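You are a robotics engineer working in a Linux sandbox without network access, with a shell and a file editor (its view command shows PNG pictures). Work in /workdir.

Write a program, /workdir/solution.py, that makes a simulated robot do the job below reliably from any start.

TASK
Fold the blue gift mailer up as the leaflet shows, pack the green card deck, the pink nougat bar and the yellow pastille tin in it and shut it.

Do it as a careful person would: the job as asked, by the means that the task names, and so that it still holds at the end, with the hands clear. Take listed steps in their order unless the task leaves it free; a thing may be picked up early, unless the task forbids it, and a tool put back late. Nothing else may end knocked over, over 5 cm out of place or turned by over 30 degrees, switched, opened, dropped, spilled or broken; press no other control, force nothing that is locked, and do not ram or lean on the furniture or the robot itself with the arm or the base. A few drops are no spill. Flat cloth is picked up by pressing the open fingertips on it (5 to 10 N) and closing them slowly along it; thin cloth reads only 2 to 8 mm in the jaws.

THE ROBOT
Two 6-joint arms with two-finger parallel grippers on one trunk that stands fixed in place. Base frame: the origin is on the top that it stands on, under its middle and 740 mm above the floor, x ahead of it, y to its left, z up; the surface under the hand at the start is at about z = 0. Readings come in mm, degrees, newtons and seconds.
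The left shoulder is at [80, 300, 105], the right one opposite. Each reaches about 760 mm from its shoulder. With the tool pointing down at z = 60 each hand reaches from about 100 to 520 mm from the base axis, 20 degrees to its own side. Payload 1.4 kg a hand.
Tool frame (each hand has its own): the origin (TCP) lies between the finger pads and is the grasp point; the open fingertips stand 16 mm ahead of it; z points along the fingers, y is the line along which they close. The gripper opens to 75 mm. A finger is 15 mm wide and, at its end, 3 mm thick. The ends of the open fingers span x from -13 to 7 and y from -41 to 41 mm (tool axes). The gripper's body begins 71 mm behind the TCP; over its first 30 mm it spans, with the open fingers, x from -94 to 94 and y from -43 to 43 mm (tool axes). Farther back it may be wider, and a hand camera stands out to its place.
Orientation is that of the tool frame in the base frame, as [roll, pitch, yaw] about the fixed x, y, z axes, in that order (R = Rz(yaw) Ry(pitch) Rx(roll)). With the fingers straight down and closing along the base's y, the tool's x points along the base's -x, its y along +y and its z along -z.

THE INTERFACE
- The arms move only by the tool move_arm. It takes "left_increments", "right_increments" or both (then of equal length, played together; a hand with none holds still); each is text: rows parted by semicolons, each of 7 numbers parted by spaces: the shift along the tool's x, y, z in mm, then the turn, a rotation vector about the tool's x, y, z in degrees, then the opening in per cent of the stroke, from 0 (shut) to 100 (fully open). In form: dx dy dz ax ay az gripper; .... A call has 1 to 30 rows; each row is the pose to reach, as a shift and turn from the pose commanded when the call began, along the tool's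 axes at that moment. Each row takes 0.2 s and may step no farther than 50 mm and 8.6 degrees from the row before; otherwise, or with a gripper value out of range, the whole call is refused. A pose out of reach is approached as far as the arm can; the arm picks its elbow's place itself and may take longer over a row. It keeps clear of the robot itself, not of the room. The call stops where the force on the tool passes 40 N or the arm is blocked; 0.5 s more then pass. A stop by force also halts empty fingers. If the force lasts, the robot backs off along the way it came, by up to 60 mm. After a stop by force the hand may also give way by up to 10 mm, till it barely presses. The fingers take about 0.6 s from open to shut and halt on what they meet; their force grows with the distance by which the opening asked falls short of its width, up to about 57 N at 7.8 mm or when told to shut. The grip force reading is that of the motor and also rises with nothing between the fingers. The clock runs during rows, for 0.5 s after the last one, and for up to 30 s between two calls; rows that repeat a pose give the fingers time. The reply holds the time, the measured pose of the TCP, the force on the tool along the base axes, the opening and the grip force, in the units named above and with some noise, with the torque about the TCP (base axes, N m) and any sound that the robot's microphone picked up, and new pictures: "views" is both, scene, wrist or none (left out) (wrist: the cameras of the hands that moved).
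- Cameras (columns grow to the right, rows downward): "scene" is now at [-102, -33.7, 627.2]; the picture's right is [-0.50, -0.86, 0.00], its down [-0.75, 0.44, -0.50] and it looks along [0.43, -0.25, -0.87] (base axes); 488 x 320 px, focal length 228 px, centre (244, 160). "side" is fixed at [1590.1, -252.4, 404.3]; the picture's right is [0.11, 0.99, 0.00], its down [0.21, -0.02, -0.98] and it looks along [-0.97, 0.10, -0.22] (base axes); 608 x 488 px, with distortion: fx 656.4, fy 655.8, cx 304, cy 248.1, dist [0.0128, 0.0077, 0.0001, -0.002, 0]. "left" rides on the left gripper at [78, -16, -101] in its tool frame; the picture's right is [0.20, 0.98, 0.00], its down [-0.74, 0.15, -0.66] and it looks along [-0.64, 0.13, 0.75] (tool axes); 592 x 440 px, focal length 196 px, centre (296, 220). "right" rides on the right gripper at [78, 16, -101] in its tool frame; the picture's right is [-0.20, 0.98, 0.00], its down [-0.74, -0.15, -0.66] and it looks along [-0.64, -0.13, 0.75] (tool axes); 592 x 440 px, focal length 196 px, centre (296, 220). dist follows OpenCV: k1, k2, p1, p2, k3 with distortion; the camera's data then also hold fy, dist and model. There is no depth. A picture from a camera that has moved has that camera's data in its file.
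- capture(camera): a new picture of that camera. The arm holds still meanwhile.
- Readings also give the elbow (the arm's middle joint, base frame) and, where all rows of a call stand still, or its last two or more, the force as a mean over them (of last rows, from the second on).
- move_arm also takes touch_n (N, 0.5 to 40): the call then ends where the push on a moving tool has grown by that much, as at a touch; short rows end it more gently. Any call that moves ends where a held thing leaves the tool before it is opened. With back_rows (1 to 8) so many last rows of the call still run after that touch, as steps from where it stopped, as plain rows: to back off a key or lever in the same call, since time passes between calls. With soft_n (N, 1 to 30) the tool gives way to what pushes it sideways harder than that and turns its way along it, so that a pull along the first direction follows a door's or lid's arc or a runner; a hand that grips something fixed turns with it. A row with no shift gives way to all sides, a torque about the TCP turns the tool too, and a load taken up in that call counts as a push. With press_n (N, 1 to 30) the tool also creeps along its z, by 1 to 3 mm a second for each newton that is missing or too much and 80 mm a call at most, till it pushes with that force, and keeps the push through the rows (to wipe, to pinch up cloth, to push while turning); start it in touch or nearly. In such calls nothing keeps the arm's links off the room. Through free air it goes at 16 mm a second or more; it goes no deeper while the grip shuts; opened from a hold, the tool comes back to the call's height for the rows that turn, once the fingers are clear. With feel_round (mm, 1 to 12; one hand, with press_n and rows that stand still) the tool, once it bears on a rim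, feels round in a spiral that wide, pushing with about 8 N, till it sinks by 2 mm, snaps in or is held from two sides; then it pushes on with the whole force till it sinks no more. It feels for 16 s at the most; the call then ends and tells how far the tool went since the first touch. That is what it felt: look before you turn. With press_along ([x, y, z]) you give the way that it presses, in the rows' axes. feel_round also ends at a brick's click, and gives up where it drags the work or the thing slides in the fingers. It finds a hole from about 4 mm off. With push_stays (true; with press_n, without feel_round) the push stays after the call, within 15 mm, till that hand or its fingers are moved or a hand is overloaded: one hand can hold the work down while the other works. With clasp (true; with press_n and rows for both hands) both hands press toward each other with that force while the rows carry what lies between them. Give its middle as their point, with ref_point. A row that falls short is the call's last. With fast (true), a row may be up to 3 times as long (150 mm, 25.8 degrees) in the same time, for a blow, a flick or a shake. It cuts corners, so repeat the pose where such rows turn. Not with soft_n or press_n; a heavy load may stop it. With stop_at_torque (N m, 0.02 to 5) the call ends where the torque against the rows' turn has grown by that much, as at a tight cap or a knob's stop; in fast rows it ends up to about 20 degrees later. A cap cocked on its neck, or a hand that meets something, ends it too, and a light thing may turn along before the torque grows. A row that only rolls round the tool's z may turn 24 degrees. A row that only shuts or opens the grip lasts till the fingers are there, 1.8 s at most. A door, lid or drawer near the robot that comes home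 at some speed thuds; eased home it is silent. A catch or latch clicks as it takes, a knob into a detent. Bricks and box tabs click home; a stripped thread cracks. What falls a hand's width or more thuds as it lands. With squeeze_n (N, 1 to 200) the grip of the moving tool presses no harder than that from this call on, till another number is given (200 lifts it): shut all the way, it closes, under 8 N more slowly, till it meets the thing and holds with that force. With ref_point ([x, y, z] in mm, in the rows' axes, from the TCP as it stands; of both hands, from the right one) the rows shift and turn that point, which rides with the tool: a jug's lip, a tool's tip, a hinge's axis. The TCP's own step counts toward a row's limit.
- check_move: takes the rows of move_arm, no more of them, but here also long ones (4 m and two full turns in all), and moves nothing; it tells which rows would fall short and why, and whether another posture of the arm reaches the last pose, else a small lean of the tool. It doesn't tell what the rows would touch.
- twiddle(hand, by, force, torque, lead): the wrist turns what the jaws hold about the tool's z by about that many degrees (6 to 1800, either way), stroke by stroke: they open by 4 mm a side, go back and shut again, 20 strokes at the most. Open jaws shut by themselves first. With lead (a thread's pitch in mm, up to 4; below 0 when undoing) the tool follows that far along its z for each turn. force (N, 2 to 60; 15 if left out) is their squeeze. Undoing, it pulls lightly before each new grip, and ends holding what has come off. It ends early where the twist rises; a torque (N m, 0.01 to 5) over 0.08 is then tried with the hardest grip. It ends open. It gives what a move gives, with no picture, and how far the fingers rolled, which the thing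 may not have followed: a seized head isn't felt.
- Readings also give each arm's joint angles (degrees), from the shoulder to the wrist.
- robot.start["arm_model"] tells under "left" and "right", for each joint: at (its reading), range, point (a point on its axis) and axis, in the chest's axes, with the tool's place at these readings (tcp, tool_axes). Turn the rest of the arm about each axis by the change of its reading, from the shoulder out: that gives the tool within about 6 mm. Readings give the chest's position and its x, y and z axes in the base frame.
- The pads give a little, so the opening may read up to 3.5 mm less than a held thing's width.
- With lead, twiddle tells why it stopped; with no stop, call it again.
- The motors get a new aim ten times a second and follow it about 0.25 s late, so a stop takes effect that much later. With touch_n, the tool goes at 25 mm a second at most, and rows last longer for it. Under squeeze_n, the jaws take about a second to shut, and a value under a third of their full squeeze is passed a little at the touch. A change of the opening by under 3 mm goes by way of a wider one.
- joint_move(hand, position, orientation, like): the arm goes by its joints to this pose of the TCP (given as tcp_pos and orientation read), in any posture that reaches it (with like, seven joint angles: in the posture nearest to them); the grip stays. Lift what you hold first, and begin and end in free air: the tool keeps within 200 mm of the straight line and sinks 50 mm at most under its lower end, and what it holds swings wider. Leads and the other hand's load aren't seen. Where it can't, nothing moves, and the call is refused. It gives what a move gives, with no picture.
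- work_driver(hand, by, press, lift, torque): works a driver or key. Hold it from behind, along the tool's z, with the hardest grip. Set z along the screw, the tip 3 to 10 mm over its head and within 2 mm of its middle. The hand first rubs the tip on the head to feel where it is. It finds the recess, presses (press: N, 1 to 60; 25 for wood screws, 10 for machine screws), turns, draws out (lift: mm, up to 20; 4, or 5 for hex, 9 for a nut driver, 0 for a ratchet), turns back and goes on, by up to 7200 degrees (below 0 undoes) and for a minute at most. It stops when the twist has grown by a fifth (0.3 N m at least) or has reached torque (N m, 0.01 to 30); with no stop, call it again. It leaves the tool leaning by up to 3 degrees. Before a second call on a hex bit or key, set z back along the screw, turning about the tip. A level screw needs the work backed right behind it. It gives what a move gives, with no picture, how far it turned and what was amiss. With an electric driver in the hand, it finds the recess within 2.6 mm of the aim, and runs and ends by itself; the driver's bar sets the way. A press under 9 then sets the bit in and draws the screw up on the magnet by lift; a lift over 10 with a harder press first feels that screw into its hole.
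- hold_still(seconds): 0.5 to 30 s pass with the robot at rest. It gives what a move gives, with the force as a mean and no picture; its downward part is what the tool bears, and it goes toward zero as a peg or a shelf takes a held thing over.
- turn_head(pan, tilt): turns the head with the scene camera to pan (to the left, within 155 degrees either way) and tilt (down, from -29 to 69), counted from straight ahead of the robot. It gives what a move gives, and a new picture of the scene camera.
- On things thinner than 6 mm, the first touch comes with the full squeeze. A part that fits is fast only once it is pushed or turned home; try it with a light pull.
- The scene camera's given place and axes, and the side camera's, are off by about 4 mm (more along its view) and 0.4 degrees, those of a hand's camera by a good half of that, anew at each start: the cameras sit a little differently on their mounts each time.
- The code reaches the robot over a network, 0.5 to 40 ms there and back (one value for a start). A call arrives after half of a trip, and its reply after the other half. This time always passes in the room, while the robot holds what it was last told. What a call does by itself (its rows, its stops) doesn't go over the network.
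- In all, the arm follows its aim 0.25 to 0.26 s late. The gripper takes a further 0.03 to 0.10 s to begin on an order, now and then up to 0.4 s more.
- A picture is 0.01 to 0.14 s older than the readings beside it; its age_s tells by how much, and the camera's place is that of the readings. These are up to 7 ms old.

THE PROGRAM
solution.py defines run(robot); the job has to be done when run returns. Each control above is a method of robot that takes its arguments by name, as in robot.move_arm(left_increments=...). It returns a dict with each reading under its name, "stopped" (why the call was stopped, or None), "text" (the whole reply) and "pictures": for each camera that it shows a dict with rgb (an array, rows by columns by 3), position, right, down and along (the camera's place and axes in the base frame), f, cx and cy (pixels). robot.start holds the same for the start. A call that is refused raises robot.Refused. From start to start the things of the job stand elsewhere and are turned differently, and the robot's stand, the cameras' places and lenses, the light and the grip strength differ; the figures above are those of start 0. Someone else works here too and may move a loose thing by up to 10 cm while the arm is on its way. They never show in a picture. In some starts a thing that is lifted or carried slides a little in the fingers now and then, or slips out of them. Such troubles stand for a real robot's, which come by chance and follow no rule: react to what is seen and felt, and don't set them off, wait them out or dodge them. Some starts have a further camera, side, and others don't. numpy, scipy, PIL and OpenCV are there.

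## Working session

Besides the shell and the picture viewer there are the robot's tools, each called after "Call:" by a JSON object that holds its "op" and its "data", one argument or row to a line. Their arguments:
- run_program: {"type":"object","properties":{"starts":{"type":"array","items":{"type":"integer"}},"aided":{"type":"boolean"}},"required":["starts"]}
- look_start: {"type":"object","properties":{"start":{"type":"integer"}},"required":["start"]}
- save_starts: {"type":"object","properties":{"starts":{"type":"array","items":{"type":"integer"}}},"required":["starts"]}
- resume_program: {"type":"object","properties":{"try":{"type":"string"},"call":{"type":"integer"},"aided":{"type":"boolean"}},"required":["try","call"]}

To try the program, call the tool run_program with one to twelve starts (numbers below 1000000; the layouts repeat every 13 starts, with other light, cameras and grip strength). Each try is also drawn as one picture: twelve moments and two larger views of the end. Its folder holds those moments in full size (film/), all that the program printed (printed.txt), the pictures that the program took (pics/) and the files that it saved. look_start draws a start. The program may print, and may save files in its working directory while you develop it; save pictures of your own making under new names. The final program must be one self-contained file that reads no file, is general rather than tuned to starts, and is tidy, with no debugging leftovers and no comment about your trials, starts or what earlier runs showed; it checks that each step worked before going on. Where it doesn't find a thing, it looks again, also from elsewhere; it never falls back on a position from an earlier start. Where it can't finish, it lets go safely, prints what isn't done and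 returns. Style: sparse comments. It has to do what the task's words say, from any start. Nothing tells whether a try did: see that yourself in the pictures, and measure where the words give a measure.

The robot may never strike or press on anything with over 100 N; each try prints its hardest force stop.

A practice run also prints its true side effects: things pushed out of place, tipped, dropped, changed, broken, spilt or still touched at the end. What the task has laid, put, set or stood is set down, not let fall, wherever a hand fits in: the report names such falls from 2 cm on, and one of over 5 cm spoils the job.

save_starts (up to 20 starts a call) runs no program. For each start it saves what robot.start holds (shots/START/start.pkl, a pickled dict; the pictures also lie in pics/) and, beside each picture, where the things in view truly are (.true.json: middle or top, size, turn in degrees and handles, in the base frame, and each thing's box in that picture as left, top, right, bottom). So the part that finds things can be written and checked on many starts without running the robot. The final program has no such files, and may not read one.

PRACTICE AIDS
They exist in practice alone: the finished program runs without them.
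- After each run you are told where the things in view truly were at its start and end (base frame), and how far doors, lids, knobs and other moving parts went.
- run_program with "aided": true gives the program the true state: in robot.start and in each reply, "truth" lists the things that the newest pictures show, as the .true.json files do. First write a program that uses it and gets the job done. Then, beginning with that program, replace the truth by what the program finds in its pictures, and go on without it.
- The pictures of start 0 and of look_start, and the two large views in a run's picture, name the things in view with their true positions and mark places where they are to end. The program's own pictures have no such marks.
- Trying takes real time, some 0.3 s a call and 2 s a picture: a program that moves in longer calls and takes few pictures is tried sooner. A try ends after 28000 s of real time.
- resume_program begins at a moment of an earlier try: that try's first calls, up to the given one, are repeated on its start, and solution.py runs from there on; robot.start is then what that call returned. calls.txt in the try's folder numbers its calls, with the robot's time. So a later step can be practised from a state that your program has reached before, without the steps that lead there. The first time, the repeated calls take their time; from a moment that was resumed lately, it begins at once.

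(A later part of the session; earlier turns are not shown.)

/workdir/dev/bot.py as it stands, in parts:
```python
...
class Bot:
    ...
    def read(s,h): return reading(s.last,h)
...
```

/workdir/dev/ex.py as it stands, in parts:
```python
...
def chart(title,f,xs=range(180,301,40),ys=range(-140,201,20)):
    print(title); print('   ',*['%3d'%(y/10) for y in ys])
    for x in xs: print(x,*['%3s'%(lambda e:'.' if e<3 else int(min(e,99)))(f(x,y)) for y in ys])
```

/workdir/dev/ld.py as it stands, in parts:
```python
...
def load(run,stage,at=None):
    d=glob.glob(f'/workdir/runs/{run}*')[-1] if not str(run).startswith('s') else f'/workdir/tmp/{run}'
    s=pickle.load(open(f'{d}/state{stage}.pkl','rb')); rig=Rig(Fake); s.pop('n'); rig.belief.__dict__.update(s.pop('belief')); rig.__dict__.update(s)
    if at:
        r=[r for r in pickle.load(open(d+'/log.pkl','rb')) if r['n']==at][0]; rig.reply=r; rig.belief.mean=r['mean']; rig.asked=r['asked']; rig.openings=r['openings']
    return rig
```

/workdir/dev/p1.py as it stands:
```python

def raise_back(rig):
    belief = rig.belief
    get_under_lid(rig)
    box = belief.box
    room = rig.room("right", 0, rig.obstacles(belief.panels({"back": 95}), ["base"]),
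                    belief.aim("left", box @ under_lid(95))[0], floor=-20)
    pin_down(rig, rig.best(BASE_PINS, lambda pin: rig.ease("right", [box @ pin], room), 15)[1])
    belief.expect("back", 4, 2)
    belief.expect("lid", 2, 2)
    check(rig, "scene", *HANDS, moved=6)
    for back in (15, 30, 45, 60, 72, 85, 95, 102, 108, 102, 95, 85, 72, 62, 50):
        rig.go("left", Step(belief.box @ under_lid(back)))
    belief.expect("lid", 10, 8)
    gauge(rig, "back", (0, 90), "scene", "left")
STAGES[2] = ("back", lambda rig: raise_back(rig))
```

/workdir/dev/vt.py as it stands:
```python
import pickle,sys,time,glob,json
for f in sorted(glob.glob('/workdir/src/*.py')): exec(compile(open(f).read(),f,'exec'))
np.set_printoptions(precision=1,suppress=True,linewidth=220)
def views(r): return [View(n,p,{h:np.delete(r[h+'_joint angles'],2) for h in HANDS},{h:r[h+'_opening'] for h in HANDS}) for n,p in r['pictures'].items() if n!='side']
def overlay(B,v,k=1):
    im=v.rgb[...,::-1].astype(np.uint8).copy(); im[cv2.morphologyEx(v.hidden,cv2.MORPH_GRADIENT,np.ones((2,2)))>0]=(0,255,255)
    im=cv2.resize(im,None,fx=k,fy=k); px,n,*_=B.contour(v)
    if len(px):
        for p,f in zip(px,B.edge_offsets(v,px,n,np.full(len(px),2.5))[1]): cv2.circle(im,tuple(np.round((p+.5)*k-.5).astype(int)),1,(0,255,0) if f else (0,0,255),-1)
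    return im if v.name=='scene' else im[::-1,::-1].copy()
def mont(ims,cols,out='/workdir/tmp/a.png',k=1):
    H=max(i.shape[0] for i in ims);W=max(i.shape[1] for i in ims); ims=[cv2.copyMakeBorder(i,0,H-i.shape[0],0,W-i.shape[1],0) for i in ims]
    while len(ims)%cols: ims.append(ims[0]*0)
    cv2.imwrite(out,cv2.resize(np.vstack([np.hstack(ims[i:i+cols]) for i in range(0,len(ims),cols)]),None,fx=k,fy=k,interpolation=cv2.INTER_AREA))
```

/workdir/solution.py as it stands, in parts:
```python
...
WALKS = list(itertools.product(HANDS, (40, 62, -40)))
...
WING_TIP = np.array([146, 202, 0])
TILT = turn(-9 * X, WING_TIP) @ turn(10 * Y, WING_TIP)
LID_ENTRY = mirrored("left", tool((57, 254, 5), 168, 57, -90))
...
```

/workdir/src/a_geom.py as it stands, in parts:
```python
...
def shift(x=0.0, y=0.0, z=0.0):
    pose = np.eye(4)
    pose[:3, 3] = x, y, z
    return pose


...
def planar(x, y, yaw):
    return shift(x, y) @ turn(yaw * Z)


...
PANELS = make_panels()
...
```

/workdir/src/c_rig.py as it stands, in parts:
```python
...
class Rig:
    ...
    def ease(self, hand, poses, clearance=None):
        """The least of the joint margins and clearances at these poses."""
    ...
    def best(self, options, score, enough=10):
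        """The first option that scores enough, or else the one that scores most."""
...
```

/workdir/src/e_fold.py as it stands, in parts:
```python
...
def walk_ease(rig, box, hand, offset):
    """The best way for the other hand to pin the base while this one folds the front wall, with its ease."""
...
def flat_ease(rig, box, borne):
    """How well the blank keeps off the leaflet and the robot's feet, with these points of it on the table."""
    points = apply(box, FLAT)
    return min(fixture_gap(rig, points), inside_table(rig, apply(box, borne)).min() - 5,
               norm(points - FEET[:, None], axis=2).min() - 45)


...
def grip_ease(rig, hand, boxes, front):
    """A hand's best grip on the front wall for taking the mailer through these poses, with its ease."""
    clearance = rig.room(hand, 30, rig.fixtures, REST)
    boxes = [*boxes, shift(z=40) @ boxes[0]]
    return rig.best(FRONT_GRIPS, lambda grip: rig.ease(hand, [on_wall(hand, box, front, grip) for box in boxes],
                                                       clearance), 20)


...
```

```bash
cd /workdir; cat src/d_start.py; cat dev/trace.py dev/ex.py dev/ld.py
```

```text
# ---------------------------------------------------------------- finding and shifting things

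HEAD = (0, 62)
SLIDE_DRAG = 5.0
WORK_AREA = [(120, -150), (170, -255), (290, -255), (310, 0), (280, 305), (150, 305), (120, 200)]
FLAT = np.vstack([SAMPLES[::3], cuboid(range(-60, 61, 40), range(-100, 281, 40), (PIVOT,))])


def survey(rig):
    """Draws the arms back and finds the blank, the table, the leaflet and the items."""
    rig.move({hand: [Step(np.r_[rig.asked[hand][0], REST[1:]], STROKE, 200), Step(REST, speed=200)] for hand in HANDS})
    for hand in HANDS:
        rig.anchor(hand)
    view = locate_blank(rig)
    leaflet = find_leaflet(view, rig.belief.panels())
    if leaflet is not None:
        pan = np.clip(heading((leaflet - view.pose)[:, 3]), -120, 120)
        leaflet = find_leaflet(rig.call("turn_head", pan=pan, tilt=HEAD[1])[0], rig.belief.panels())
        rig.call("turn_head", pan=HEAD[0], tilt=HEAD[1])
    if leaflet is not None:
        rig.fixtures.append((leaflet @ shift(z=-60), LEAFLET_HALF + 60 * Z))
    views = [view]
    for hand in HANDS:
        calibrate(rig, hand)
        views += rig.look("scene")
        rig.travel(hand, REST)
    note_items(rig, [rig.belief.mount(view) for view in views])
    rig.table = find_table(views, rig.belief.panels())


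def locate_blank(rig):
    for pan, tilt in (HEAD, (-35, 55), (35, 55)):
        view, = rig.call("turn_head", pan=pan, tilt=tilt)
        pose, share = find_blank(view)
        rig.belief.expect_box(pose, 10)
        if share > 0.35 and rig.belief.fit([view]) > 0.6:
            if (pan, tilt) != HEAD:
                rig.call("turn_head", pan=HEAD[0], tilt=HEAD[1])
            return view
    raise Trouble("the mailer is not in sight")


def check(rig, *cameras, moved=0.0, spans=None):
    """Brings the mailer's place and angles up to date. Creases may be anywhere in their spans."""
    belief, views, fits = rig.belief, rig.look(*cameras), []
    belief.cov[PLACE, PLACE] += np.diag([1, 1, 0.16]) * moved ** 2
    mean, cov = belief.mean.copy(), belief.cov.copy()
    for reach in (0, 30, 120):
        if reach:
            views += [] if any(view.name == "scene" for view in views) else rig.look("scene")
            belief.mean, belief.cov = np.r_[mean[:ANGLES.start], belief.mean[ANGLES]], cov.copy()
            head, = [belief.mount(view) for view in views if view.name == "scene"]
            belief.expect_box(find_moved(head, belief, reach), 6)
        for crease, (low, high) in (spans or {}).items():
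            views = [belief.mount(view) for view in views] if reach else views
            angle = max(range(low, high + 1, 4), key=lambda a: agreement(views, belief.panels({crease: a})))
            belief.expect(crease, angle, 4)
        fits.append((belief.fit(views) - reach / 1000, belief.mean, belief.cov))
        if fits[-1][0] > 0.78:
            break
    share, belief.mean, belief.cov = max(fits, key=lambda fit: fit[0])
    if share < 0.5:
        belief.mean, belief.cov = mean, cov
        raise Trouble("the mailer is not as it should be")
    return views


def gauge(rig, crease, span, *cameras):
    check(rig, *cameras, moved=2, spans={crease: span})
    return rig.belief.angles[crease]


def calibrate(rig, hand):
    """Learns an arm's errors from pictures of the blank taken in different postures."""
    edges = apply(rig.belief.box, SAMPLES[::10])
    clearance, options, views = rig.room(hand, STROKE, floor=35), [], []
    for x, y, z, azimuth, lean, spin in rig.random.uniform((-200, -200, 70, 0, 0, 0), (200, 200, 130, 360, 40, 360),
                                                           (2500, 6)):
        pose = tool(edges.mean(0) + [x, y, z], azimuth, lean, spin)
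        rays = apply(inv(pose), edges) - [77, 0, -117]
        worth = ((rays @ [-0.64, 0, 0.75] > 0.68 * norm(rays, axis=1)) / norm(rays, axis=1)).sum()
        options.append((worth, pose))
    options = [(worth, solve(hand, pose)[0]) for worth, pose in sorted(options, key=lambda option: -option[0])[:1000]
               if rig.ease(hand, [pose], clearance) > 12]
    for _ in options[:3]:
        taken = [REST] + [view.joints[hand] for view in views]
        rig.travel(hand, max(options, key=lambda o: o[0] ** 2 * min(100, *norm(o[1] - taken, axis=1)))[1])
        views += check(rig, hand)
    if views:
        find_fingertips(rig.belief, views)
        note_items(rig, [rig.belief.mount(view) for view in views])


def note_items(rig, views):
    for view, name in itertools.product(views, ITEMS):
        pose = None if name in rig.packed else find_item(view, name)
        if pose is not None:
            rig.items[name] = pose


def seek(rig, name):
    """Looks for an item with the head, and then with the hands' cameras all round."""
    rig.items.pop(name, None)
    for swing in (REST[0], -60, 10, 45):
        for hand in HANDS:
            joints = np.r_[swing, REST[1:]]
            if rig.room(hand, STROKE)(joints) > 5:
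                rig.travel(hand, joints, STROKE)
        for camera in ("scene", *HANDS):
            note_items(rig, rig.look(camera))
            if name in rig.items:
                return
    raise Trouble(f"the {name} is not in sight")


GRIP_HEIGHT = 4.0
GRASPS = [tool(GRIP_HEIGHT * Z, azimuth, lean, 180) for lean in (0, 15, -15, 30) for azimuth in (0, 180)]


def handling_ease(rig, hand, name, pose):
    if solve(hand, pose)[1] < -5:
        return -100
    clearance = rig.room(hand, ITEMS[name][1] + 12, rig.obstacles(skip=[name]), REST, floor=-20, berth=4)
    return rig.ease(hand, [shift(z=height) @ pose for height in (12, 60)], clearance)


def pick(rig, name, hands=HANDS):
    """Takes an item off the table. Returns the hand and its pose in the item's frame."""
    width = ITEMS[name][1]
    for _ in range(6):
        if name not in rig.items:
            seek(rig, name)
        pose = rig.items[name]
        near = sorted(hands, key=lambda hand: norm(pose[:3, 3] - shoulder(hand)))
        _, (hand, grasp) = rig.best(itertools.product(near, GRASPS),
                                    lambda option: handling_ease(rig, option[0], name, pose @ option[1]))
        rig.travel(OTHER[hand], REST)
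        rig.travel(hand, shift(z=55) @ pose @ grasp, STROKE)
        seen = find_item(rig.look(hand)[0], name)
        if seen is None:
            del rig.items[name]
            continue
        rig.items[name] = seen = seen @ turn(180 * Z * (seen[:, 0] @ pose[:, 0] < 0))
        if norm((seen - pose)[:3, 3]) > 25 or rig.ease(hand, [seen @ grasp, shift(z=50) @ seen @ grasp]) < 0:
            hands = HANDS
            continue
        rig.go(hand, Step(shift(z=25) @ seen @ grasp, min(STROKE, width + 22)), Step(seen @ grasp, speed=60, wait=0.2),
               Step(opening=0, wait=1), Step(shift(z=50) @ seen @ grasp), squeeze_n=30)
        del rig.items[name]
        if holds(rig, hand, name):
            rig.loads[hand] = name
            return hand, grasp
        rig.go(hand, Step(opening=STROKE))
    raise Trouble(f"the {name} could not be picked up")


def holds(rig, hand, name):
    return abs(rig.width(hand) - ITEMS[name][1] + 1) < 6


def set_down(rig, hand, pose, above, gap):
    """Carries a hand's load to a pose and lets go there. Returns whether it got there."""
    name = rig.loads[hand]
    try:
        rig.travel(hand, shift(z=above) @ pose)
        if holds(rig, hand, name):
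            rig.go(hand, Step(shift(z=12) @ pose), Step(shift(z=-1.5) @ pose, speed=30))
    except Trouble:
        if holds(rig, hand, name):
            raise
    arrived = holds(rig, hand, name)
    del rig.loads[hand]
    rig.go(hand, Step(opening=ITEMS[name][1] + gap, wait=0.6), Step(shift(z=above) @ pose if arrived else None))
    return arrived


def inside_table(rig, points):
    return sample(rig.table, cells(points))


def fixture_gap(rig, points):
    return min([norm(np.maximum(abs(apply(inv(pose), points)) - half, 0), axis=1).min()
                for pose, half in rig.fixtures[len(BODY):]], default=np.inf)


def distances(outlines):
    free = np.ones(GRID.shape[:2], np.uint8)
    for outline in outlines:
        cv2.fillConvexPoly(free, cv2.convexHull(np.int32(np.round(cells(outline)))), 0)
    return CELL * ndimage.distance_transform_edt(free)


def set_aside(rig, name, outlines):
    """Puts an item on a free spot of the table outside these outlines."""
    corners, origin = item_corners(name), rig.items[name]
    away = distances(outlines + [cuboid((-45, 45), (-45, 45), (0,)) + foot for foot in FEET]
                     + [apply(pose, item_corners(other)) for other, pose in rig.items.items() if other != name])
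    rim = cuboid((-0.5, 0, 0.5), (-0.5, 0.5), (0,)) * ITEMS[name]
    spots = GRID[::4, ::4][(away[::4, ::4] > 45) & (rig.table[::4, ::4] > 45)]
    spots = spots[norm(spots - FEET[1:, None], axis=2).min(0) > 170]
    spots = spots[np.argsort(norm(spots - origin[:3, 3], axis=1) - 4 * np.minimum(inside_table(rig, spots), 120))]
    places = [planar(x, y, yaw) for x, y, _ in spots for yaw in range(0, 360, 30)]
    places = [place for place in places if sample(away, cells(apply(place, rim)), 99).min() > 25
              and fixture_gap(rig, apply(place, corners)) > 15]

    def choose(hands, grasp):
        return rig.best(itertools.product(places, hands), lambda o: handling_ease(rig, o[1], name, o[0] @ grasp))[1]

    hands = [hand for hand in HANDS if any(handling_ease(rig, hand, name, origin @ grasp) > 4 for grasp in GRASPS)]
    hand, grasp = pick(rig, name, choose(hands or HANDS, GRASPS[0])[1:])
    place, _ = choose([hand], grasp)
    if set_down(rig, hand, place @ grasp, 50, 16):
        rig.items[name] = place


def clear_area(rig, boxes):
    """Sets aside the items that lie in the work area or where the flat blank would be at any of these poses."""
    outlines = [WORK_AREA] + [apply(box, panel[3]) for box in boxes for panel in PANELS.values()]
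    away = distances(outlines)
    for name in list(ITEMS) * 3:
        if name not in rig.items:
            seek(rig, name)
        if sample(away, cells(apply(rig.items[name], item_corners(name))), 99).min() < 15:
            set_aside(rig, name, outlines)


def slide_way(rig, goal):
    """Poses on a way for the flat blank that keeps it off the leaflet, the robot's feet and the table's edge."""
    start = rig.belief.box

    def way(bow):
        return [shift(*4 * share * (1 - share) * bow) @ blend(start, goal, share) for share in np.linspace(0, 1, 17)]

    def margins(box):
        points = apply(box, FLAT)
        return [fixture_gap(rig, points), norm(points - FEET[:, None], axis=2).min(),
                inside_table(rig, apply(box, [30 * Y]))[0]]

    def cost(bow):
        sweep = np.array([apply(box, FLAT) for box in way(bow)])
        return (norm(bow) + 40 * sum(norm(sweep - pose[:3, 3], axis=2).min() < 70 for pose in rig.items.values())
                + sum(np.maximum(needed - margins(box), 0) @ [5, 3, 3] for box in way(bow)))

    needed = np.min([(25, 60, 90), margins(start), margins(goal)], 0)
    return way(min(cuboid(range(-120, 121, 30), range(-120, 121, 30), (0,)), key=cost))


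def dabbing(hand, point):
    """A pose that presses a fingertip on a point from straight under the wrist, as far as reach allows."""
    reach = (point - shoulder(hand))[:2]
    return tool(point, heading(reach), np.interp(norm(reach), (170, 260, 450, 620), (0, 12, 12, 35)), 180)


def best_stroke(rig, way):
    """Poses by hand for the longest part of a way along which two fingertips can lead the blank."""
    spots = [(0, 0), (0, -95), (0, 100), (0, 180), (0, 265)]
    spots += [(s * x, y) for x, y in ((130, 0), (210, 0), (112, -88), (112, 88), (110, 185)) for s in (1, -1)]
    tracks = {}
    for hand, spot in itertools.product(HANDS, spots):
        clearance = rig.room(hand, 0, rig.fixtures, REST, floor=-20)
        tracks[hand, spot] = list(itertools.takewhile(
            lambda pose: (inside_table(rig, pose[None, :3, 3])[0] > 25
                          and rig.ease(hand, [pose, shift(z=40) @ pose], clearance) > 8),
            [dabbing(hand, apply(box, [*spot, CARD])) for box in way]))

    def stroke(pair):
        def apart(poses):
            clearance = rig.room("left", 0, [], rig.belief.aim("right", poses[1])[0], floor=-50)
            return norm((poses[0] - poses[1])[:3, 3]) > 400 or clearance(rig.belief.aim("left", poses[0])[0]) > 35
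        return list(itertools.takewhile(apart, zip(*[tracks[key] for key in zip(HANDS, pair)])))

    pairs = sorted(itertools.permutations(spots, 2), key=lambda pair: -norm(np.subtract(*pair)))
    _, pair = rig.best([pair for pair in pairs if norm(np.subtract(*pair)) > 200], lambda p: len(stroke(p)), len(way))
    return dict(zip(HANDS, zip(*stroke(pair))))


def slide(rig, goal):
    """Slides the flat blank to a pose with a fingertip of each hand pressed on it."""
    for _ in range(8):
        miss = inv(rig.belief.box) @ goal
        if norm(miss[:3, 3]) < 10 and abs(turn_of(miss)[2]) < 3:
            return
        way = slide_way(rig, goal)
        clear_area(rig, way)
        tracks, plans = best_stroke(rig, way), {}
        if len(tracks.get("left", ())) < 2:
            break
        for hand in HANDS:
            if rig.ease(OTHER[hand], tracks[OTHER[hand]][:1], rig.room(OTHER[hand], 0, [], floor=-50)) < 30:
                rig.travel(hand, REST)
        for hand in HANDS:
            rig.travel(hand, shift(z=35) @ tracks[hand][0], 0)
        check(rig, *HANDS, moved=1)
        if norm((rig.belief.box - way[0])[:3, 3]) > 10:
            continue
        for hand, poses in tracks.items():
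            rig.press(hand, poses[0], CARD, 7)
            pulls = [SLIDE_DRAG * (b - a)[:3, 3] / (norm((b - a)[:3, 3]) + 0.1) for a, b in zip(poses, poses[1:])]
            plans[hand] = [Step(rig.pushing(hand, pose, pull - 8 * Z), speed=70) for pose, pull in zip(poses[1:], pulls)]
        rig.move(plans)
        rig.move({hand: [Step(poses[-1]), Step(shift(z=40) @ poses[-1])] for hand, poses in tracks.items()})
        rig.belief.expect_box(way[len(plans["left"])], 12)
        check(rig, "scene", *HANDS)
    raise Trouble("the blank could not be slid to where both hands reach it")


# ================= development tracing (not part of the final program)
import pickle, time, traceback, os, functools
np.set_printoptions(precision=1, suppress=True, linewidth=220)
DEV = dict(out=None, truth={}, n=0, log=[], depth=0, ims=[], dir='.', first=0, last=99, state=None)
def say(*a): print(' ' * DEV['depth'] + ' '.join(map(str, a)), file=DEV['out'], flush=True)
def short(n): return ''.join(w[0] for w in n.split()) if ' ' in n else n[0].upper()
TRUE_NAMES = {'front wall': 'front', 'back wall': 'back', 'tuck flap': 'tuck', 'lid tuck': 'tuck'}
for _s in HANDS: TRUE_NAMES.update({f'{_s} outer wall': f'{_s} outer', f'{_s} wall top': f'{_s} top', f'{_s} inner wall': f'{_s} inner', f'front {_s} ear': f'{_s} front ear', f'back {_s} ear': f'{_s} back ear', f'{_s} lid wing': f'{_s} wing', f'lid {_s} wing': f'{_s} wing'})
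def true_line(rig):
    T, B = DEV['truth'], rig.belief; b = T.get('base'); o = []
    if b and 'centre' in b: o.append('box %s err %s z%.0f t%s' % (B.mean[PLACE], np.r_[B.mean[PLACE][:2] - b['centre'][:2], wrap(B.mean[PLACE][2] - b['yaw'])], b['centre'][2], b.get('tilt')))
    if (type(rig.robot).__name__ == 'Sim'): o[-1:] = ['box %s t%s' % (B.mean[PLACE], b['tilt'])] + ['%s%s' % (h[0], (inv(B.box) @ rig.pose(h) - inv(planar(*b['centre'][:2], b['yaw'])) @ rig.robot.body(h + 'tip'))[:3, 3]) for h in HANDS if rig.asked[h][0] > 0]
    for c in CREASES:
        t = T.get(c, {}).get('now', np.nan)
        if abs(t) > 2 or abs(B.angles[c]) > 2: o.append('%s %.0f/%.0f' % (short(c), B.angles[c], t))
    return ' '.join(o)
_call, _fit = Rig.call, Belief.fit
def call(self, control, **k):
    v = _call(self, control, **k); r = self.reply; DEV['n'] += 1; DEV['rig'] = self
    for t in r.get('truth') or []:
        n = t['name'].replace('blue gift mailer', '').strip() or 'base'; DEV['truth'][TRUE_NAMES.get(n, n)] = t
    odd = {a: b for a, b in r.items() if 'reach' in a or a == 'sound' or a == 'stopped' and b}
    if odd: say('!!', DEV['n'], *[a[:5] + ' ' + str(b).replace('the arm would ', '') for a, b in odd.items()])
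    if control == 'move_arm' and DEV.get('moves'):
        T = DEV['truth']; b = T.get('base', {}); old = DEV.setdefault('old', {}); ch = ['%s%.0f' % (short(c), T[c]['now']) for c in CREASES if 'now' in T.get(c, {}) and abs(T[c]['now'] - old.get(c, 0)) > 1.5 and not old.update({c: T[c]['now']})]
        say('m', DEV['n'], 't%.0f' % r['clock'], *['%s d%s F%s o%.1f' % (h[0], (self.pose(h) - self.goal(h))[:3, 3].round().astype(int), self.force(h).round().astype(int), self.width(h)) for h in HANDS if h + '_increments' in k or DEV['moves'] > 1], '|', *['%.0f' % x for x in (*b.get('centre', ()), b.get('yaw', 0), b.get('tilt') or 0)], *ch)
    if not (type(self.robot).__name__ == 'Sim'): DEV['log'].append(dict(r, n=DEV['n'], mean=self.belief.mean.copy(), cov=self.belief.cov.copy() if v else None, asked=dict(self.asked), openings=dict(self.openings), more=dict(items=dict(self.items), loads=dict(self.loads), packed=list(self.packed)), pictures={a.name: r['pictures'][a.name] for a in v}))
    return v
def fit(self, views):
    m = _fit(self, views); say('fit', DEV['n'], ''.join(v.name[0] for v in views), '%.2f' % m, true_line(DEV['rig']))
    for v in views:
        im = v.rgb[..., ::-1].astype(np.uint8).copy(); im[cv2.morphologyEx(v.hidden, cv2.MORPH_GRADIENT, np.ones((2, 2))) > 0] = (0, 255, 255); px, n, *_ = self.contour(v)
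        if len(px):
            for p, f in zip(px, self.edge_offsets(v, px, n, np.full(len(px), 2.5))[1]): cv2.circle(im, tuple(np.round(p).astype(int)), 1, (0, 255, 0) if f else (0, 0, 255), -1)
        cv2.imwrite('%s/ov_%03d_%s.jpg' % (DEV['dir'], DEV['n'], v.name[0]), im if v.name == 'scene' else im[::-1, ::-1])
    return m
Rig.call, Belief.fit = call, fit
def brief(a):
    if isinstance(a, np.ndarray) and a.shape == (4, 4): return str(np.r_[a[:3, 3], heading(a[:, 0])].round())
    if isinstance(a, list) and len(a) > 5: return '..'
    if isinstance(a, (list, tuple)): return '(' + ','.join(map(brief, a[:3])) + ')'
    return '%.1f' % a if isinstance(a, float) else str(a)[:30]
def traced(f):
    @functools.wraps(f)
    def g(rig, *a, **k):
        say('>', f.__name__, *map(brief, a), 'call', DEV['n'], 't%.0f' % rig.reply['clock']); DEV['depth'] += 1
        try: r = f(rig, *a, **k)
        finally: DEV['depth'] -= 1
        if r is not None and not callable(r): say('<', f.__name__, brief(r))
        if (type(rig.robot).__name__ == 'Sim'):
            h = {k: round(v) for k, v in rig.robot.hits.items() if v > 1}; rig.robot.hits.clear()
            if h: say('  hits', h)
        return r
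    return g
for _n, _f in list(globals().items()):
    if type(_f).__name__ == 'function' and _f.__code__.co_varnames[:1] == ('rig',) and _n not in ('true_line', 'check', 'holds', 'inside_table', 'fixture_gap', 'note_items', 'slide_way', 'clear_area', 'locate_blank', 'best_stroke', 'set_aside', 'let_go', 'pin_down', 'holding') and 'ease' not in _n: globals()[_n] = traced(_f)
def run(robot):
    DEV['out'] = DEV['out'] or open(DEV['dir'] + '/out.txt', 'w'); rig = DEV['rig'] = Rig(robot)
    if DEV['state']:
        s = pickle.loads(DEV['state']); DEV['n'] = s.pop('n'); rig.belief.__dict__.update(s.pop('belief')); rig.__dict__.update(s)
    try:
        for i, (name, stage) in enumerate(STAGES):
            if not DEV['first'] <= i <= DEV['last']: continue
            t = time.process_time(); say('==', i, name); stage(rig)
            say('== done', i, 'call', DEV['n'], 't%.0f' % rig.reply['clock'], 'cpu%.0f' % (time.process_time() - t))
            s = {k: v for k, v in rig.__dict__.items() if k not in ('robot', 'reply')}; s.update(belief=rig.belief.__dict__, n=DEV['n']); pickle.dump(s, open(f"{DEV['dir']}/state{i + 1}.pkl", 'wb'))
            if (type(robot).__name__ == 'Sim'): pickle.dump(robot.__dict__, open(f"{DEV['dir']}/sim{i + 1}.pkl", 'wb'))
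        say('ALL DONE')
    except Exception as e: say('FAILED', [f'{f.name}:{f.lineno}' for f in traceback.extract_tb(e.__traceback__) if f.name != 'g'], repr(e)); print('failed')
    finally:
        say('end', 't%.1f' % rig.reply['clock'], {k: round(v) for k, v in vars(robot).get('hits', {}).items() if v > 1}, true_line(rig)); say('items', *[(t.get('centre'), t.get('yaw'), t.get('tilt')) for k, t in DEV['truth'].items() if k in ITEMS])
        if DEV['log']: pickle.dump(DEV['log'], open('log.pkl', 'wb'))
exec(open('/workdir/dev/vt.py').read())
class Fake: start={**{h+'_joint angles':np.insert(REST,2,0) for h in HANDS},**{h+'_opening':0 for h in HANDS}}
def mkrig(leaf=None):
    r=Rig(Fake)
    r.belief.hand=lambda h,q,e=None: links(h,q)[4]; r.belief.aim=solve
    if leaf: r.fixtures.append((planar(*leaf)@shift(y=-96)@LEAFLET_FACE@shift(z=-60),LEAFLET_HALF+60*Z))
    return r
def chart(title,f,xs=range(180,301,40),ys=range(-140,201,20)):
    print(title); print('   ',*['%3d'%(y/10) for y in ys])
    for x in xs: print(x,*['%3s'%(lambda e:'.' if e<3 else int(min(e,99)))(f(x,y)) for y in ys])
exec(open('/workdir/dev/ex.py').read())
import pickle,glob
def load(run,stage,at=None):
    d=glob.glob(f'/workdir/runs/{run}*')[-1] if not str(run).startswith('s') else f'/workdir/tmp/{run}'
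    s=pickle.load(open(f'{d}/state{stage}.pkl','rb')); rig=Rig(Fake); s.pop('n'); rig.belief.__dict__.update(s.pop('belief')); rig.__dict__.update(s)
    if at:
        r=[r for r in pickle.load(open(d+'/log.pkl','rb')) if r['n']==at][0]; rig.reply=r; rig.belief.mean=r['mean']; rig.asked=r['asked']; rig.openings=r['openings']
    return rig
```

```bash
cd /workdir; cat > tmp/t.py <<'E'
exec(open('dev/ld.py').read())
import time
rig=load('s4',1)
for yaw in (-120,-105,-90,-75,-60):
    def f(x,y):
        box=planar(x,y,yaw)
        if flat_ease(rig, box, PANELS["back"][3])<5: return 0
        return max(3,rig.best(WALKS, lambda walk: walk_ease(rig, box, *walk)[0], 15)[0])
    t=time.time(); chart('walk %d'%yaw,f,range(200,341,40),range(100,301,20)); print(time.time()-t)
for yaw in (-105,-90,-75,-60):
    def f(x,y):
        box=planar(x,y,yaw)
        gap = flat_ease(rig, box, np.vstack([PANELS["base"][3], WING_TIP]))
        if gap<5: return 0
        return max(3,min(rig.ease("left", [box @ shift(-38, 0, 20) @ LID_ENTRY]),grip_ease(rig, "right", [box, box @ TILT], 76)[0]))
    chart('lid %d'%yaw,f,range(200,301,20),range(100,301,20))
E
python tmp/t.py; ./mk 1 2 027_start3 x=dev/p1.py moves=1
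```

```text
walk -120
     10  12  14  16  18  20  22  24  26  28  30
200   .   .   .   .   .   .   .   .   .   .   .
240   .   .   .   .   .   .   .   3   .   .   .
280   .   .   .   .   .   .   .   3   3   3   3
320   .   .   .   .   .   .   .   .   .   .   .
0.06700325012207031
walk -105
     10  12  14  16  18  20  22  24  26  28  30
200   .   .   .   .   .   .   .   .   .   .   .
240   .   .   .   .   .   .   3   3   3   3   .
280   .   .   .   .   .   .   3   3   3   3   3
320   .   .   .   .   .   .   .   .   .   .   .
0.08427190780639648
walk -90
     10  12  14  16  18  20  22  24  26  28  30
200   .   .   .   .   .   .   .   .   .   .   .
240   .   .   .   .   .   .   .   .   3   3   3
280   .   .   .   .   .   .   .   .   3   3   3
320   .   .   .   .   .   .   .   .   3   3   3
0.07805204391479492
walk -75
     10  12  14  16  18  20  22  24  26  28  30
200   .   .   .   .   .   .   .   .   .   .   .
240   .   .   .   .   .   .   .   .   .   .   .
280   .   .   .   .   .   .   .   .   3   3   3
320   .   .   .   .   .   .   .   .   3   3   3
0.05382537841796875
walk -60
     10  12  14  16  18  20  22  24  26  28  30
200   .   .   .   .   .   .   .   .   .   .   .
240   .   .   .   .   .   .   .   .   .   .   .
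280   .   .   .   .   .   .   .   .   3   3   3
320   .   .   .   .   .   .   .   .   .   .   .
0.04933285713195801
lid -105
     10  12  14  16  18  20  22  24  26  28  30
200   .   .   .   .   .   .   .   .   .   .   .
220   .   .   .   .   .   .   .   .   .   .   .
240   .   .   .   .   .   .   3   3   3   3   .
260   .   .   .   .   .   .   3   3   3   3   3
280   .   .   .   .   .   .   3   3   3   3   3
300   .   .   .   .   .   .   .   .   3   3   3
lid -90
     10  12  14  16  18  20  22  24  26  28  30
200   .   .   .   .   .   .   .   .   .   .   .
220   .   .   .   .   .   .   .   .   .   .   .
240   .   .   .   .   .   .   .   .   3   3   3
260   .   .   .   .   .   .   .   .   3   3   3
280   .   .   .   .   .   .   .   .   .   .   .
300   .   .   .   .   .   .   .   .   .   .   .
lid -75
     10  12  14  16  18  20  22  24  26  28  30
200   .   .   .   .   .   .   .   .   .   .   .
220   .   .   .   .   .   .   .   .   .   .   .
240   .   .   .   .   .   .   .   .   .   .   .
260   .   .   .   .   .   .   .   .   .   .   .
280   .   .   .   .   .   .   .   .   .   .   .
300   .   .   .   .   .   .   .   .   .   .   .
lid -60
     10  12  14  16  18  20  22  24  26  28  30
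200   .   .   .   .   .   .   .   .   .   .   .
220   .   .   .   .   .   .   .   .   .   .   .
240   .   .   .   .   .   .   .   .   .   .   .
260   .   .   .   .   .   .   .   .   .   .   .
280   .   .   .   .   .   .   .   .   .   .   .
300   .   .   .   .   .   .   .   .   .   .   .
resume at call 30
```

Call:
{"op": "resume_program", "data": {
  "try": "027_start3",
  "call": 30,
  "aided": true
}}

```text
start 3: the program ran to its end; ended at 247 s after 128 calls; force stops 0; side effects: gift box is still touched; picture: runs/034_start3/film.png
truly, at the start (base frame, mm): blue gift mailer middle [184.0, 52.0, 2.0], turned -112.0 degrees; green card deck middle [422.0, 190.0, 8.0], turned 55.0 degrees; blue gift mailer inside top [188.0, 50.0, 3.0], turned -112.0 degrees; pink nougat bar middle [229.0, -412.0, 8.0], turned 85.0 degrees; yellow pastille tin middle [254.0, -214.0, 8.0], turned 125.0 degrees; mailer leaflet middle [428.0, -342.0, 133.0], turned -94.0 degrees; blue gift mailer left inner wall middle [262.0, 246.0, 2.0], turned to 0.0 degrees (shut 90.0, open 0.0); blue gift mailer left wall top middle [248.0, 209.0, 2.0], turned to 0.0 degrees (shut 90.0, open 0.0); blue gift mailer right lid wing middle [309.0, -116.0, 2.0], turned to 0.0 degrees (shut 90.0, open 0.0); blue gift mailer left back ear middle [309.0, 124.0, 2.0], turned to 0.0 degrees (shut 90.0, open 0.0); blue gift mailer left outer wall middle [233.0, 172.0, 2.0], turned to -0.0 degrees (shut 90.0, open 0.0); blue gift mailer left lid wing middle [391.0, 86.0, 2.0], turned to 0.0 degrees (shut 90.0, open 0.0); blue gift mailer right back ear middle [224.0, -87.0, 2.0], turned to 0.0 degrees (shut 90.0, open 0.0); blue gift mailer right inner wall middle [106.0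, -142.0, 2.0], turned to 0.0 degrees (shut 90.0, open 0.0); blue gift mailer right wall top middle [121.0, -106.0, 2.0], turned to 0.0 degrees (shut 90.0, open 0.0); blue gift mailer left front ear middle [144.0, 191.0, 2.0], turned to -0.0 degrees (shut 90.0, open 0.0)
truly, at the end (base frame, mm): blue gift mailer middle [224.0, 27.0, 2.0], turned -95.0 degrees; green card deck middle [443.0, 305.0, 8.0], turned 0.0 degrees; blue gift mailer inside top [228.0, 26.0, 3.0], turned -95.0 degrees; pink nougat bar middle [229.0, -412.0, 8.0], turned 85.0 degrees; yellow pastille tin middle [72.0, -467.0, 8.0], turned -1.0 degrees; blue gift mailer front wall middle [163.0, 33.0, 37.0], turned to 77.2 degrees (shut 90.0, open 0.0); blue gift mailer left lid wing middle [395.0, 120.0, 65.0], turned to 0.0 degrees (shut 90.0, open 0.0); blue gift mailer right front ear middle [152.0, -81.0, 36.0], turned to -1.3 degrees (shut 90.0, open 0.0); blue gift mailer right outer wall middle [212.0, -103.0, 2.0], turned to 0.1 degrees (shut 90.0, open 0.0); blue gift mailer tuck flap middle [458.0, 5.0, 109.0], turned to 0.7 degrees (shut 90.0, open 0.0); blue gift mailer back wall middle [310.0, 19.0, 20.0], turned to 30.7 degrees (shut 90.0, open 0.0); blue gift mailer lid middle [386.0, 12.0, 66.0], turned to -0.1 degrees (shut 90.0, open 0.0); blue gift mailer right back ear middle [297.0, -94.0, 20.0], turned to 0.7 degrees (shut 90.0, open 0.0); blue gift mailer right wall top middle [209.0, -142.0, 2.0], turned to -0.1 degrees (shut 90.0, open 0.0); blue gift mailer left back ear middle [319.0, 132.0, 19.0], turned to 0.1 degrees (shut 90.0, open 0.0); blue gift mailer right inner wall middle [205.0, -181.0, 2.0], turned to 0.1 degrees (shut 90.0, open 0.0)
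truly, parts that move: blue gift mailer left inner wall turns from 90 (shut) to 0 (open) degrees: 0 at the start, 0 to 0.2 on the way, 0.1 at the end; blue gift mailer left wall top turns from 90 (shut) to 0 (open) degrees: 0 at the start, -0.2 to 0 on the way, -0.2 at the end; blue gift mailer right lid wing turns from 90 (shut) to 0 (open) degrees: 0 at the start, 0 to 1.1 on the way, 1.1 at the end; blue gift mailer left back ear turns from 90 (shut) to 0 (open) degrees: 0 at the start, 0 to 0.1 on the way, 0.1 at the end; blue gift mailer left outer wall turns from 90 (shut) to 0 (open) degrees: -0 at the start, -0 to 0.3 on the way, 0 at the end; blue gift mailer left lid wing turns from 90 (shut) to 0 (open) degrees: 0 at the start, 0 to 0.1 on the way, 0 at the end; blue gift mailer right back ear turns from 90 (shut) to 0 (open) degrees: 0 at the start, 0 to 0.7 on the way, 0.7 at the end; blue gift mailer right inner wall turns from 90 (shut) to 0 (open) degrees: 0 at the start, 0 to 0.1 on the way, 0.1 at the end
```

```bash
cd /workdir; ./so 034 1 130 130
```

```text
> pick green card deck (left) call 30 t49
 m 31 t54 l d[-1 -2 0] F[-3 1 -1] o75.0 | 184 52 2 -112 0
 m 33 t58 l d[0 0 -2] F[0 0 -2] o56.3 | 184 52 2 -112 0
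< pick (left,[0. 0. 4. -180.])
> set_down left [440. 310. 4. -180.] 50 16 call 33 t58
 m 34 t61 l d[0 0 0] F[-4 0 -1] o56.3 | 184 52 2 -112 0
 m 35 t62 l d[0 0 2] F[0 1 3] o56.3 | 184 52 2 -112 0
 m 36 t64 l d[-1 0 -2] F[0 0 -1] o73.3 | 184 52 2 -112 0
< set_down True
> pick yellow pastille tin (right) call 36 t64
 m 37 t66 l d[-1 -1 0] F[1 -1 1] o73.3 | 184 52 2 -112 0
 m 38 t71 r d[-1 1 -1] F[0 0 1] o75.0 | 184 52 2 -112 0
 m 40 t76 r d[1 0 -1] F[-1 -1 -1] o49.3 | 184 52 2 -112 0
< pick (right,[0. 0. 4. -180.])
> set_down right [80. -470. 4. -180.] 50 16 call 40 t76
 m 41 t80 r d[0 1 1] F[0 0 -1] o49.3 | 184 52 2 -112 0
 m 42 t82 r d[0 0 1] F[1 1 7] o49.3 | 184 52 2 -112 0
 m 43 t84 r d[0 0 -1] F[0 2 -2] o66.2 | 184 52 2 -112 0
< set_down True
> slide [260. 140. 0. -105.] call 43 t84
 m 44 t90 l d[1 0 1] F[-1 0 2] o0.0 | 184 52 2 -112 0
 m 45 t96 r d[-1 0 2] F[-1 0 0] o0.0 | 184 52 2 -112 0
 fit 47 lr 0.97 box [185.5 53.8 -111.3] err [1.5 1.8 0.7] z2 t0
 m 48 t98 l d[0 -1 1] F[0 0 4] o0.0 | 184 52 2 -112 0
 m 49 t98 l d[0 -1 4] F[0 1 16] o0.0 | 184 52 2 -112 0
 m 50 t99 l d[-1 -1 2] F[-1 1 3] o0.0 | 184 52 2 -112 0
 m 51 t101 r d[1 -1 3] F[1 2 9] o0.0 | 184 52 2 -112 0
 m 52 t102 r d[1 0 3] F[0 1 5] o0.0 | 184 52 2 -112 0
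 m 53 t106 l d[-10 -9 1] F[-2 -3 6] o0.0 r d[-10 -10 4] F[-4 -4 5] o0.0 | 240 111 2 -105 0
 m 54 t107 l d[1 0 0] F[-1 0 -2] o0.0 r d[0 0 1] F[3 3 0] o0.0 | 241 112 2 -105 0
 fit 57 slr 0.99 box [243.2 118.2 -104.3] err [2.2 6.2 0.7] z2 t0
 m 58 t110 l d[1 0 0] F[2 1 0] o0.0 | 241 112 2 -105 0
 m 59 t112 r d[-1 0 0] F[1 1 0] o0.0 | 241 112 2 -105 0
 fit 61 lr 0.99 box [242.1 117.3 -104.3] err [1.1 5.3 0.7] z2 t0
 m 62 t113 l d[-1 0 2] F[1 0 6] o0.0 | 241 112 2 -105 0
 m 63 t114 l d[-1 0 4] F[1 1 16] o0.0 | 241 112 2 -105 0
 m 64 t115 l d[-2 -1 1] F[-3 0 6] o0.0 | 241 112 2 -105 0
 m 65 t116 r d[-1 0 3] F[-1 -1 6] o0.0 | 241 112 2 -105 0
 m 66 t117 r d[-1 0 2] F[0 0 5] o0.0 | 241 112 2 -105 0
 m 67 t121 l d[-13 -11 2] F[-1 -2 8] o0.0 r d[-11 -14 2] F[-2 -3 7] o0.0 | 247 122 2 -105 0
 m 68 t122 l d[-1 -2 0] F[0 0 -1] o0.0 r d[0 0 -1] F[0 0 -2] o0.0 | 248 122 2 -105 0
 fit 71 slr 0.97 box [250.2 128.4 -104.5] err [2.2 6.4 0.5] z2 t0
 m 72 t125 l d[-2 0 1] F[2 1 1] o0.0 | 248 122 2 -105 0
 m 73 t126 r d[0 0 0] F[2 2 1] o0.0 | 248 122 2 -105 0
 fit 75 lr 0.99 box [250. 128.3 -104.5] err [2. 6.3 0.5] z2 t0
 m 76 t128 l d[0 -1 2] F[1 0 5] o0.0 | 248 122 2 -105 0
 m 77 t128 l d[-1 0 4] F[1 0 17] o0.0 | 248 122 2 -105 0
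 m 78 t129 l d[-1 -1 1] F[-2 0 8] o0.0 | 248 122 2 -105 0
 m 79 t131 r d[1 0 2] F[1 0 6] o0.0 | 248 122 2 -105 0
 m 80 t132 r d[0 0 2] F[-1 -2 4] o0.0 | 248 122 2 -105 0
 m 81 t136 l d[-13 -12 2] F[-1 -4 11] o0.0 r d[-10 -13 1] F[-2 -4 6] o0.0 | 250 125 2 -105 0
 m 82 t137 l d[0 -1 -2] F[0 0 -2] o0.0 r d[0 -1 -1] F[1 1 -1] o0.0 | 250 125 2 -105 0
 fit 85 slr 0.97 box [252.7 132.1 -104.6] err [2.7 7.1 0.4] z2 t0
 m 86 t140 l d[1 1 -1] F[0 0 0] o0.0 | 250 125 2 -105 0
 m 87 t140 r d[-1 -1 -1] F[2 1 1] o0.0 | 250 125 2 -105 0
 fit 89 lr 0.99 box [252.3 132. -104.6] err [2.3 7. 0.4] z2 t0
 m 90 t142 l d[-1 1 2] F[2 -1 7] o0.0 | 250 125 2 -105 0
 m 91 t143 l d[-1 0 4] F[-3 1 17] o0.0 | 250 125 2 -105 0
 m 92 t144 l d[-1 0 2] F[-2 0 7] o0.0 | 250 125 2 -105 0
 m 93 t145 r d[0 -1 2] F[1 0 7] o0.0 | 250 125 2 -105 0
 m 94 t146 r d[-1 -1 1] F[-1 -2 8] o0.0 | 250 125 2 -105 0
 m 95 t150 l d[-13 -10 2] F[-3 -4 8] o0.0 r d[-10 -12 1] F[-2 -4 8] o0.0 | 250 125 2 -105 0
 m 96 t151 l d[0 -1 -1] F[-1 0 -1] o0.0 r d[0 0 -1] F[-1 0 0] o0.0 | 250 126 2 -105 0
 fit 99 slr 0.97 box [253.3 133.1 -104.6] err [3.3 7.1 0.4] z2 t0
> fold_front call 99 t151
 m 100 t153 l d[1 -1 -3] F[0 0 -1] o0.0 | 250 126 2 -105 0
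 m 101 t156 r d[0 -1 -1] F[2 -1 2] o0.0 | 250 126 2 -105 0
 m 102 t158 l d[0 1 -1] F[1 0 0] o0.0 | 250 126 2 -105 0
 fit 104 ls 0.99 box [253.5 132.5 -104.2] err [3.5 6.5 0.8] z2 t0
 m 105 t160 l d[1 0 0] F[0 0 0] o0.0 | 250 126 2 -105 0
 m 106 t161 l d[-2 -5 6] F[0 2 11] o0.0 | 250 126 2 -105 0
 m 107 t162 l d[-8 -25 19] F[3 0 25] o0.0 | 250 126 2 -105 0
 m 108 t163 l d[-10 -27 20] F[2 0 24] o0.0 | 250 126 2 -105 0
 m 109 t169 r d[1 -2 1] F[0 -2 0] o43.8 | 250 126 2 -105 0
 fit 110 r 0.95 box [252.6 132.9 -104.6] err [2.6 6.9 0.4] z2 t0
 m 111 t170 r d[1 -2 1] F[0 0 0] o43.8 | 250 126 2 -105 0
 m 112 t170 r d[2 -2 5] F[-1 2 10] o43.8 | 250 126 2 -105 0
 m 113 t177 r d[-18 5 -7] F[-7 2 0] o44.0 | 250 126 2 -105 0 F9
 m 114 t178 r d[-19 3 -7] F[-7 -3 -2] o44.0 | 251 125 3 -105 2 F20 B2
 fit 115 r 0.87 box [254.7 133.4 -104.3] err [3.7 8.4 0.7] z3 t2 F 25/20
 m 116 t185 r d[-8 3 -1] F[-4 2 3] o43.8 | 251 125 2 -105 0 F136 B0 lfe-2 rfe-2
 m 117 t189 r d[0 0 1] F[0 -4 -1] o43.8 | 251 125 2 -105 0 F77
 m 118 t190 l d[1 1 -1] F[0 0 -1] o0.0 | 251 127 2 -105 0
 fit 120 rl 0.98 box [253.2 134.6 -103.9] err [2.2 7.6 1.1] z2 t0 F 77/77
 m 121 t192 l d[-1 0 0] F[1 1 2] o0.0 | 251 127 2 -105 0
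 m 122 t199 r d[0 -1 0] F[0 0 1] o43.8 | 251 127 2 -105 0
== done 1 call 122 t199 cpu14
== 2 back
> raise_back call 122 t199
 > get_under_lid call 122 t199
 > lid_place call 122 t199
 < lid_place [220. 40. 0. -90.]
 > bring right [220. 40. 0. -90.] ([226. 38. 57. -92.]) call 122 t199
 > take_front right ([220. 40. 0. -90.],[226. 38. 57. -92.]) call 122 t199
 m 123 t204 r d[0 -2 1] F[0 -2 -1] o33.9 | 251 127 2 -105 0
 fit 124 r 1.00 box [251.4 136.3 -103.7] err [0.4 9.3 1.3] z2 t0 F 77/77
 m 125 t207 r d[0 -1 2] F[0 1 1] o2.6 | 251 127 2 -105 0
 m 126 t210 r d[1 2 2] F[0 2 2] o2.6 | 217 36 3 -90 1
 fit 128 sr 0.89 box [220.1 43. -90.2] err [3.1 7. -0.2] z3 t1 F 77/76
 m 129 t213 l d[-1 -1 -1] F[-3 0 1] o0.0 | 217 36 3 -90 1
 m 130 t214 r d[-1 -1 -1] F[0 1 -2] o2.6 | 223 30 53 -92 13
 m 131 t216 l d[0 1 -1] F[2 0 0] o0.0 | 223 30 53 -92 13
 m 132 t217 r d[1 -3 1] F[0 -2 6] o2.6 | 219 29 3 -91 1
 m 133 t219 r d[0 -1 0] F[0 -1 -2] o33.7 | 219 29 3 -91 1
 m 134 t221 r d[0 -2 0] F[0 0 0] o0.0 | 218 29 3 -91 1
 m 135 t221 r d[0 -2 0] F[0 0 1] o0.0 | 218 29 3 -91 1
 m 136 t222 r d[0 0 3] F[1 -2 9] o0.0 | 219 29 2 -91 0 B3 L2
 m 137 t223 r d[2 6 8] F[0 -4 22] o0.0 | 219 29 2 -91 0
 m 138 t224 r d[2 10 9] F[-2 -4 21] o0.0 | 219 29 2 -91 0
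 fit 141 slr 0.97 box [222. 32.6 -90.2] err [3. 3.6 0.8] z2 t0 F 77/77 B 1/3 L 3/2
 m 142 t226 l d[0 4 -5] F[0 1 -1] o0.0 | 221 28 2 -93 0 B6 L4
 m 143 t227 l d[3 3 -4] F[3 2 -1] o0.0 | 221 28 2 -93 0 B18 L10
 m 144 t229 l d[7 3 -2] F[2 1 -2] o0.0 | 221 28 2 -93 0 B33
 m 145 t230 l d[8 5 0] F[4 3 1] o0.0 | 222 28 2 -93 0 B44 T2
 m 146 t232 l d[15 7 4] F[3 4 0] o0.0 | 223 28 2 -94 0 B56
 m 147 t234 l d[16 9 10] F[2 6 5] o0.0 | 224 27 2 -95 0 B67
 m 148 t235 l d[1 0 1] F[0 1 1] o0.0 | 224 27 2 -95 0 B31
 m 149 t236 l d[0 -1 0] F[-1 1 -1] o0.0 | 224 27 2 -95 0 L-0
 m 150 t238 l d[0 1 -1] F[-1 1 -2] o0.0 | 224 27 2 -95 0
 m 151 t240 l d[-1 1 0] F[0 0 0] o0.0 | 224 27 2 -95 0
 m 152 t241 l d[-1 1 0] F[1 0 2] o0.0 | 224 27 2 -95 0
 m 153 t242 l d[0 2 -1] F[-1 0 -3] o0.0 | 224 27 2 -95 0
 m 154 t244 l d[-1 2 0] F[-1 1 0] o0.0 | 224 27 2 -95 0
 m 155 t246 l d[0 2 0] F[-2 1 1] o0.0 | 224 27 2 -95 0
 m 156 t247 l d[0 1 0] F[-2 0 2] o0.0 | 224 27 2 -95 0
 fit 158 sl 0.93 box [224.6 32. -94.1] err [0.6 5. 0.9] z2 t0 F 77/77 B 31/31
== done 2 call 158 t247 cpu2
ALL DONE
end t247.0 {} box [224.6 32. -94.1] err [0.6 5. 0.9] z2 t0 F 77/77 B 31/31
items ([443.0, 305.0, 8.0], 0.0, 0) ([229.0, -412.0, 8.0], 85.0, 0) ([72.0, -467.0, 8.0], -1.0, 0)
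```

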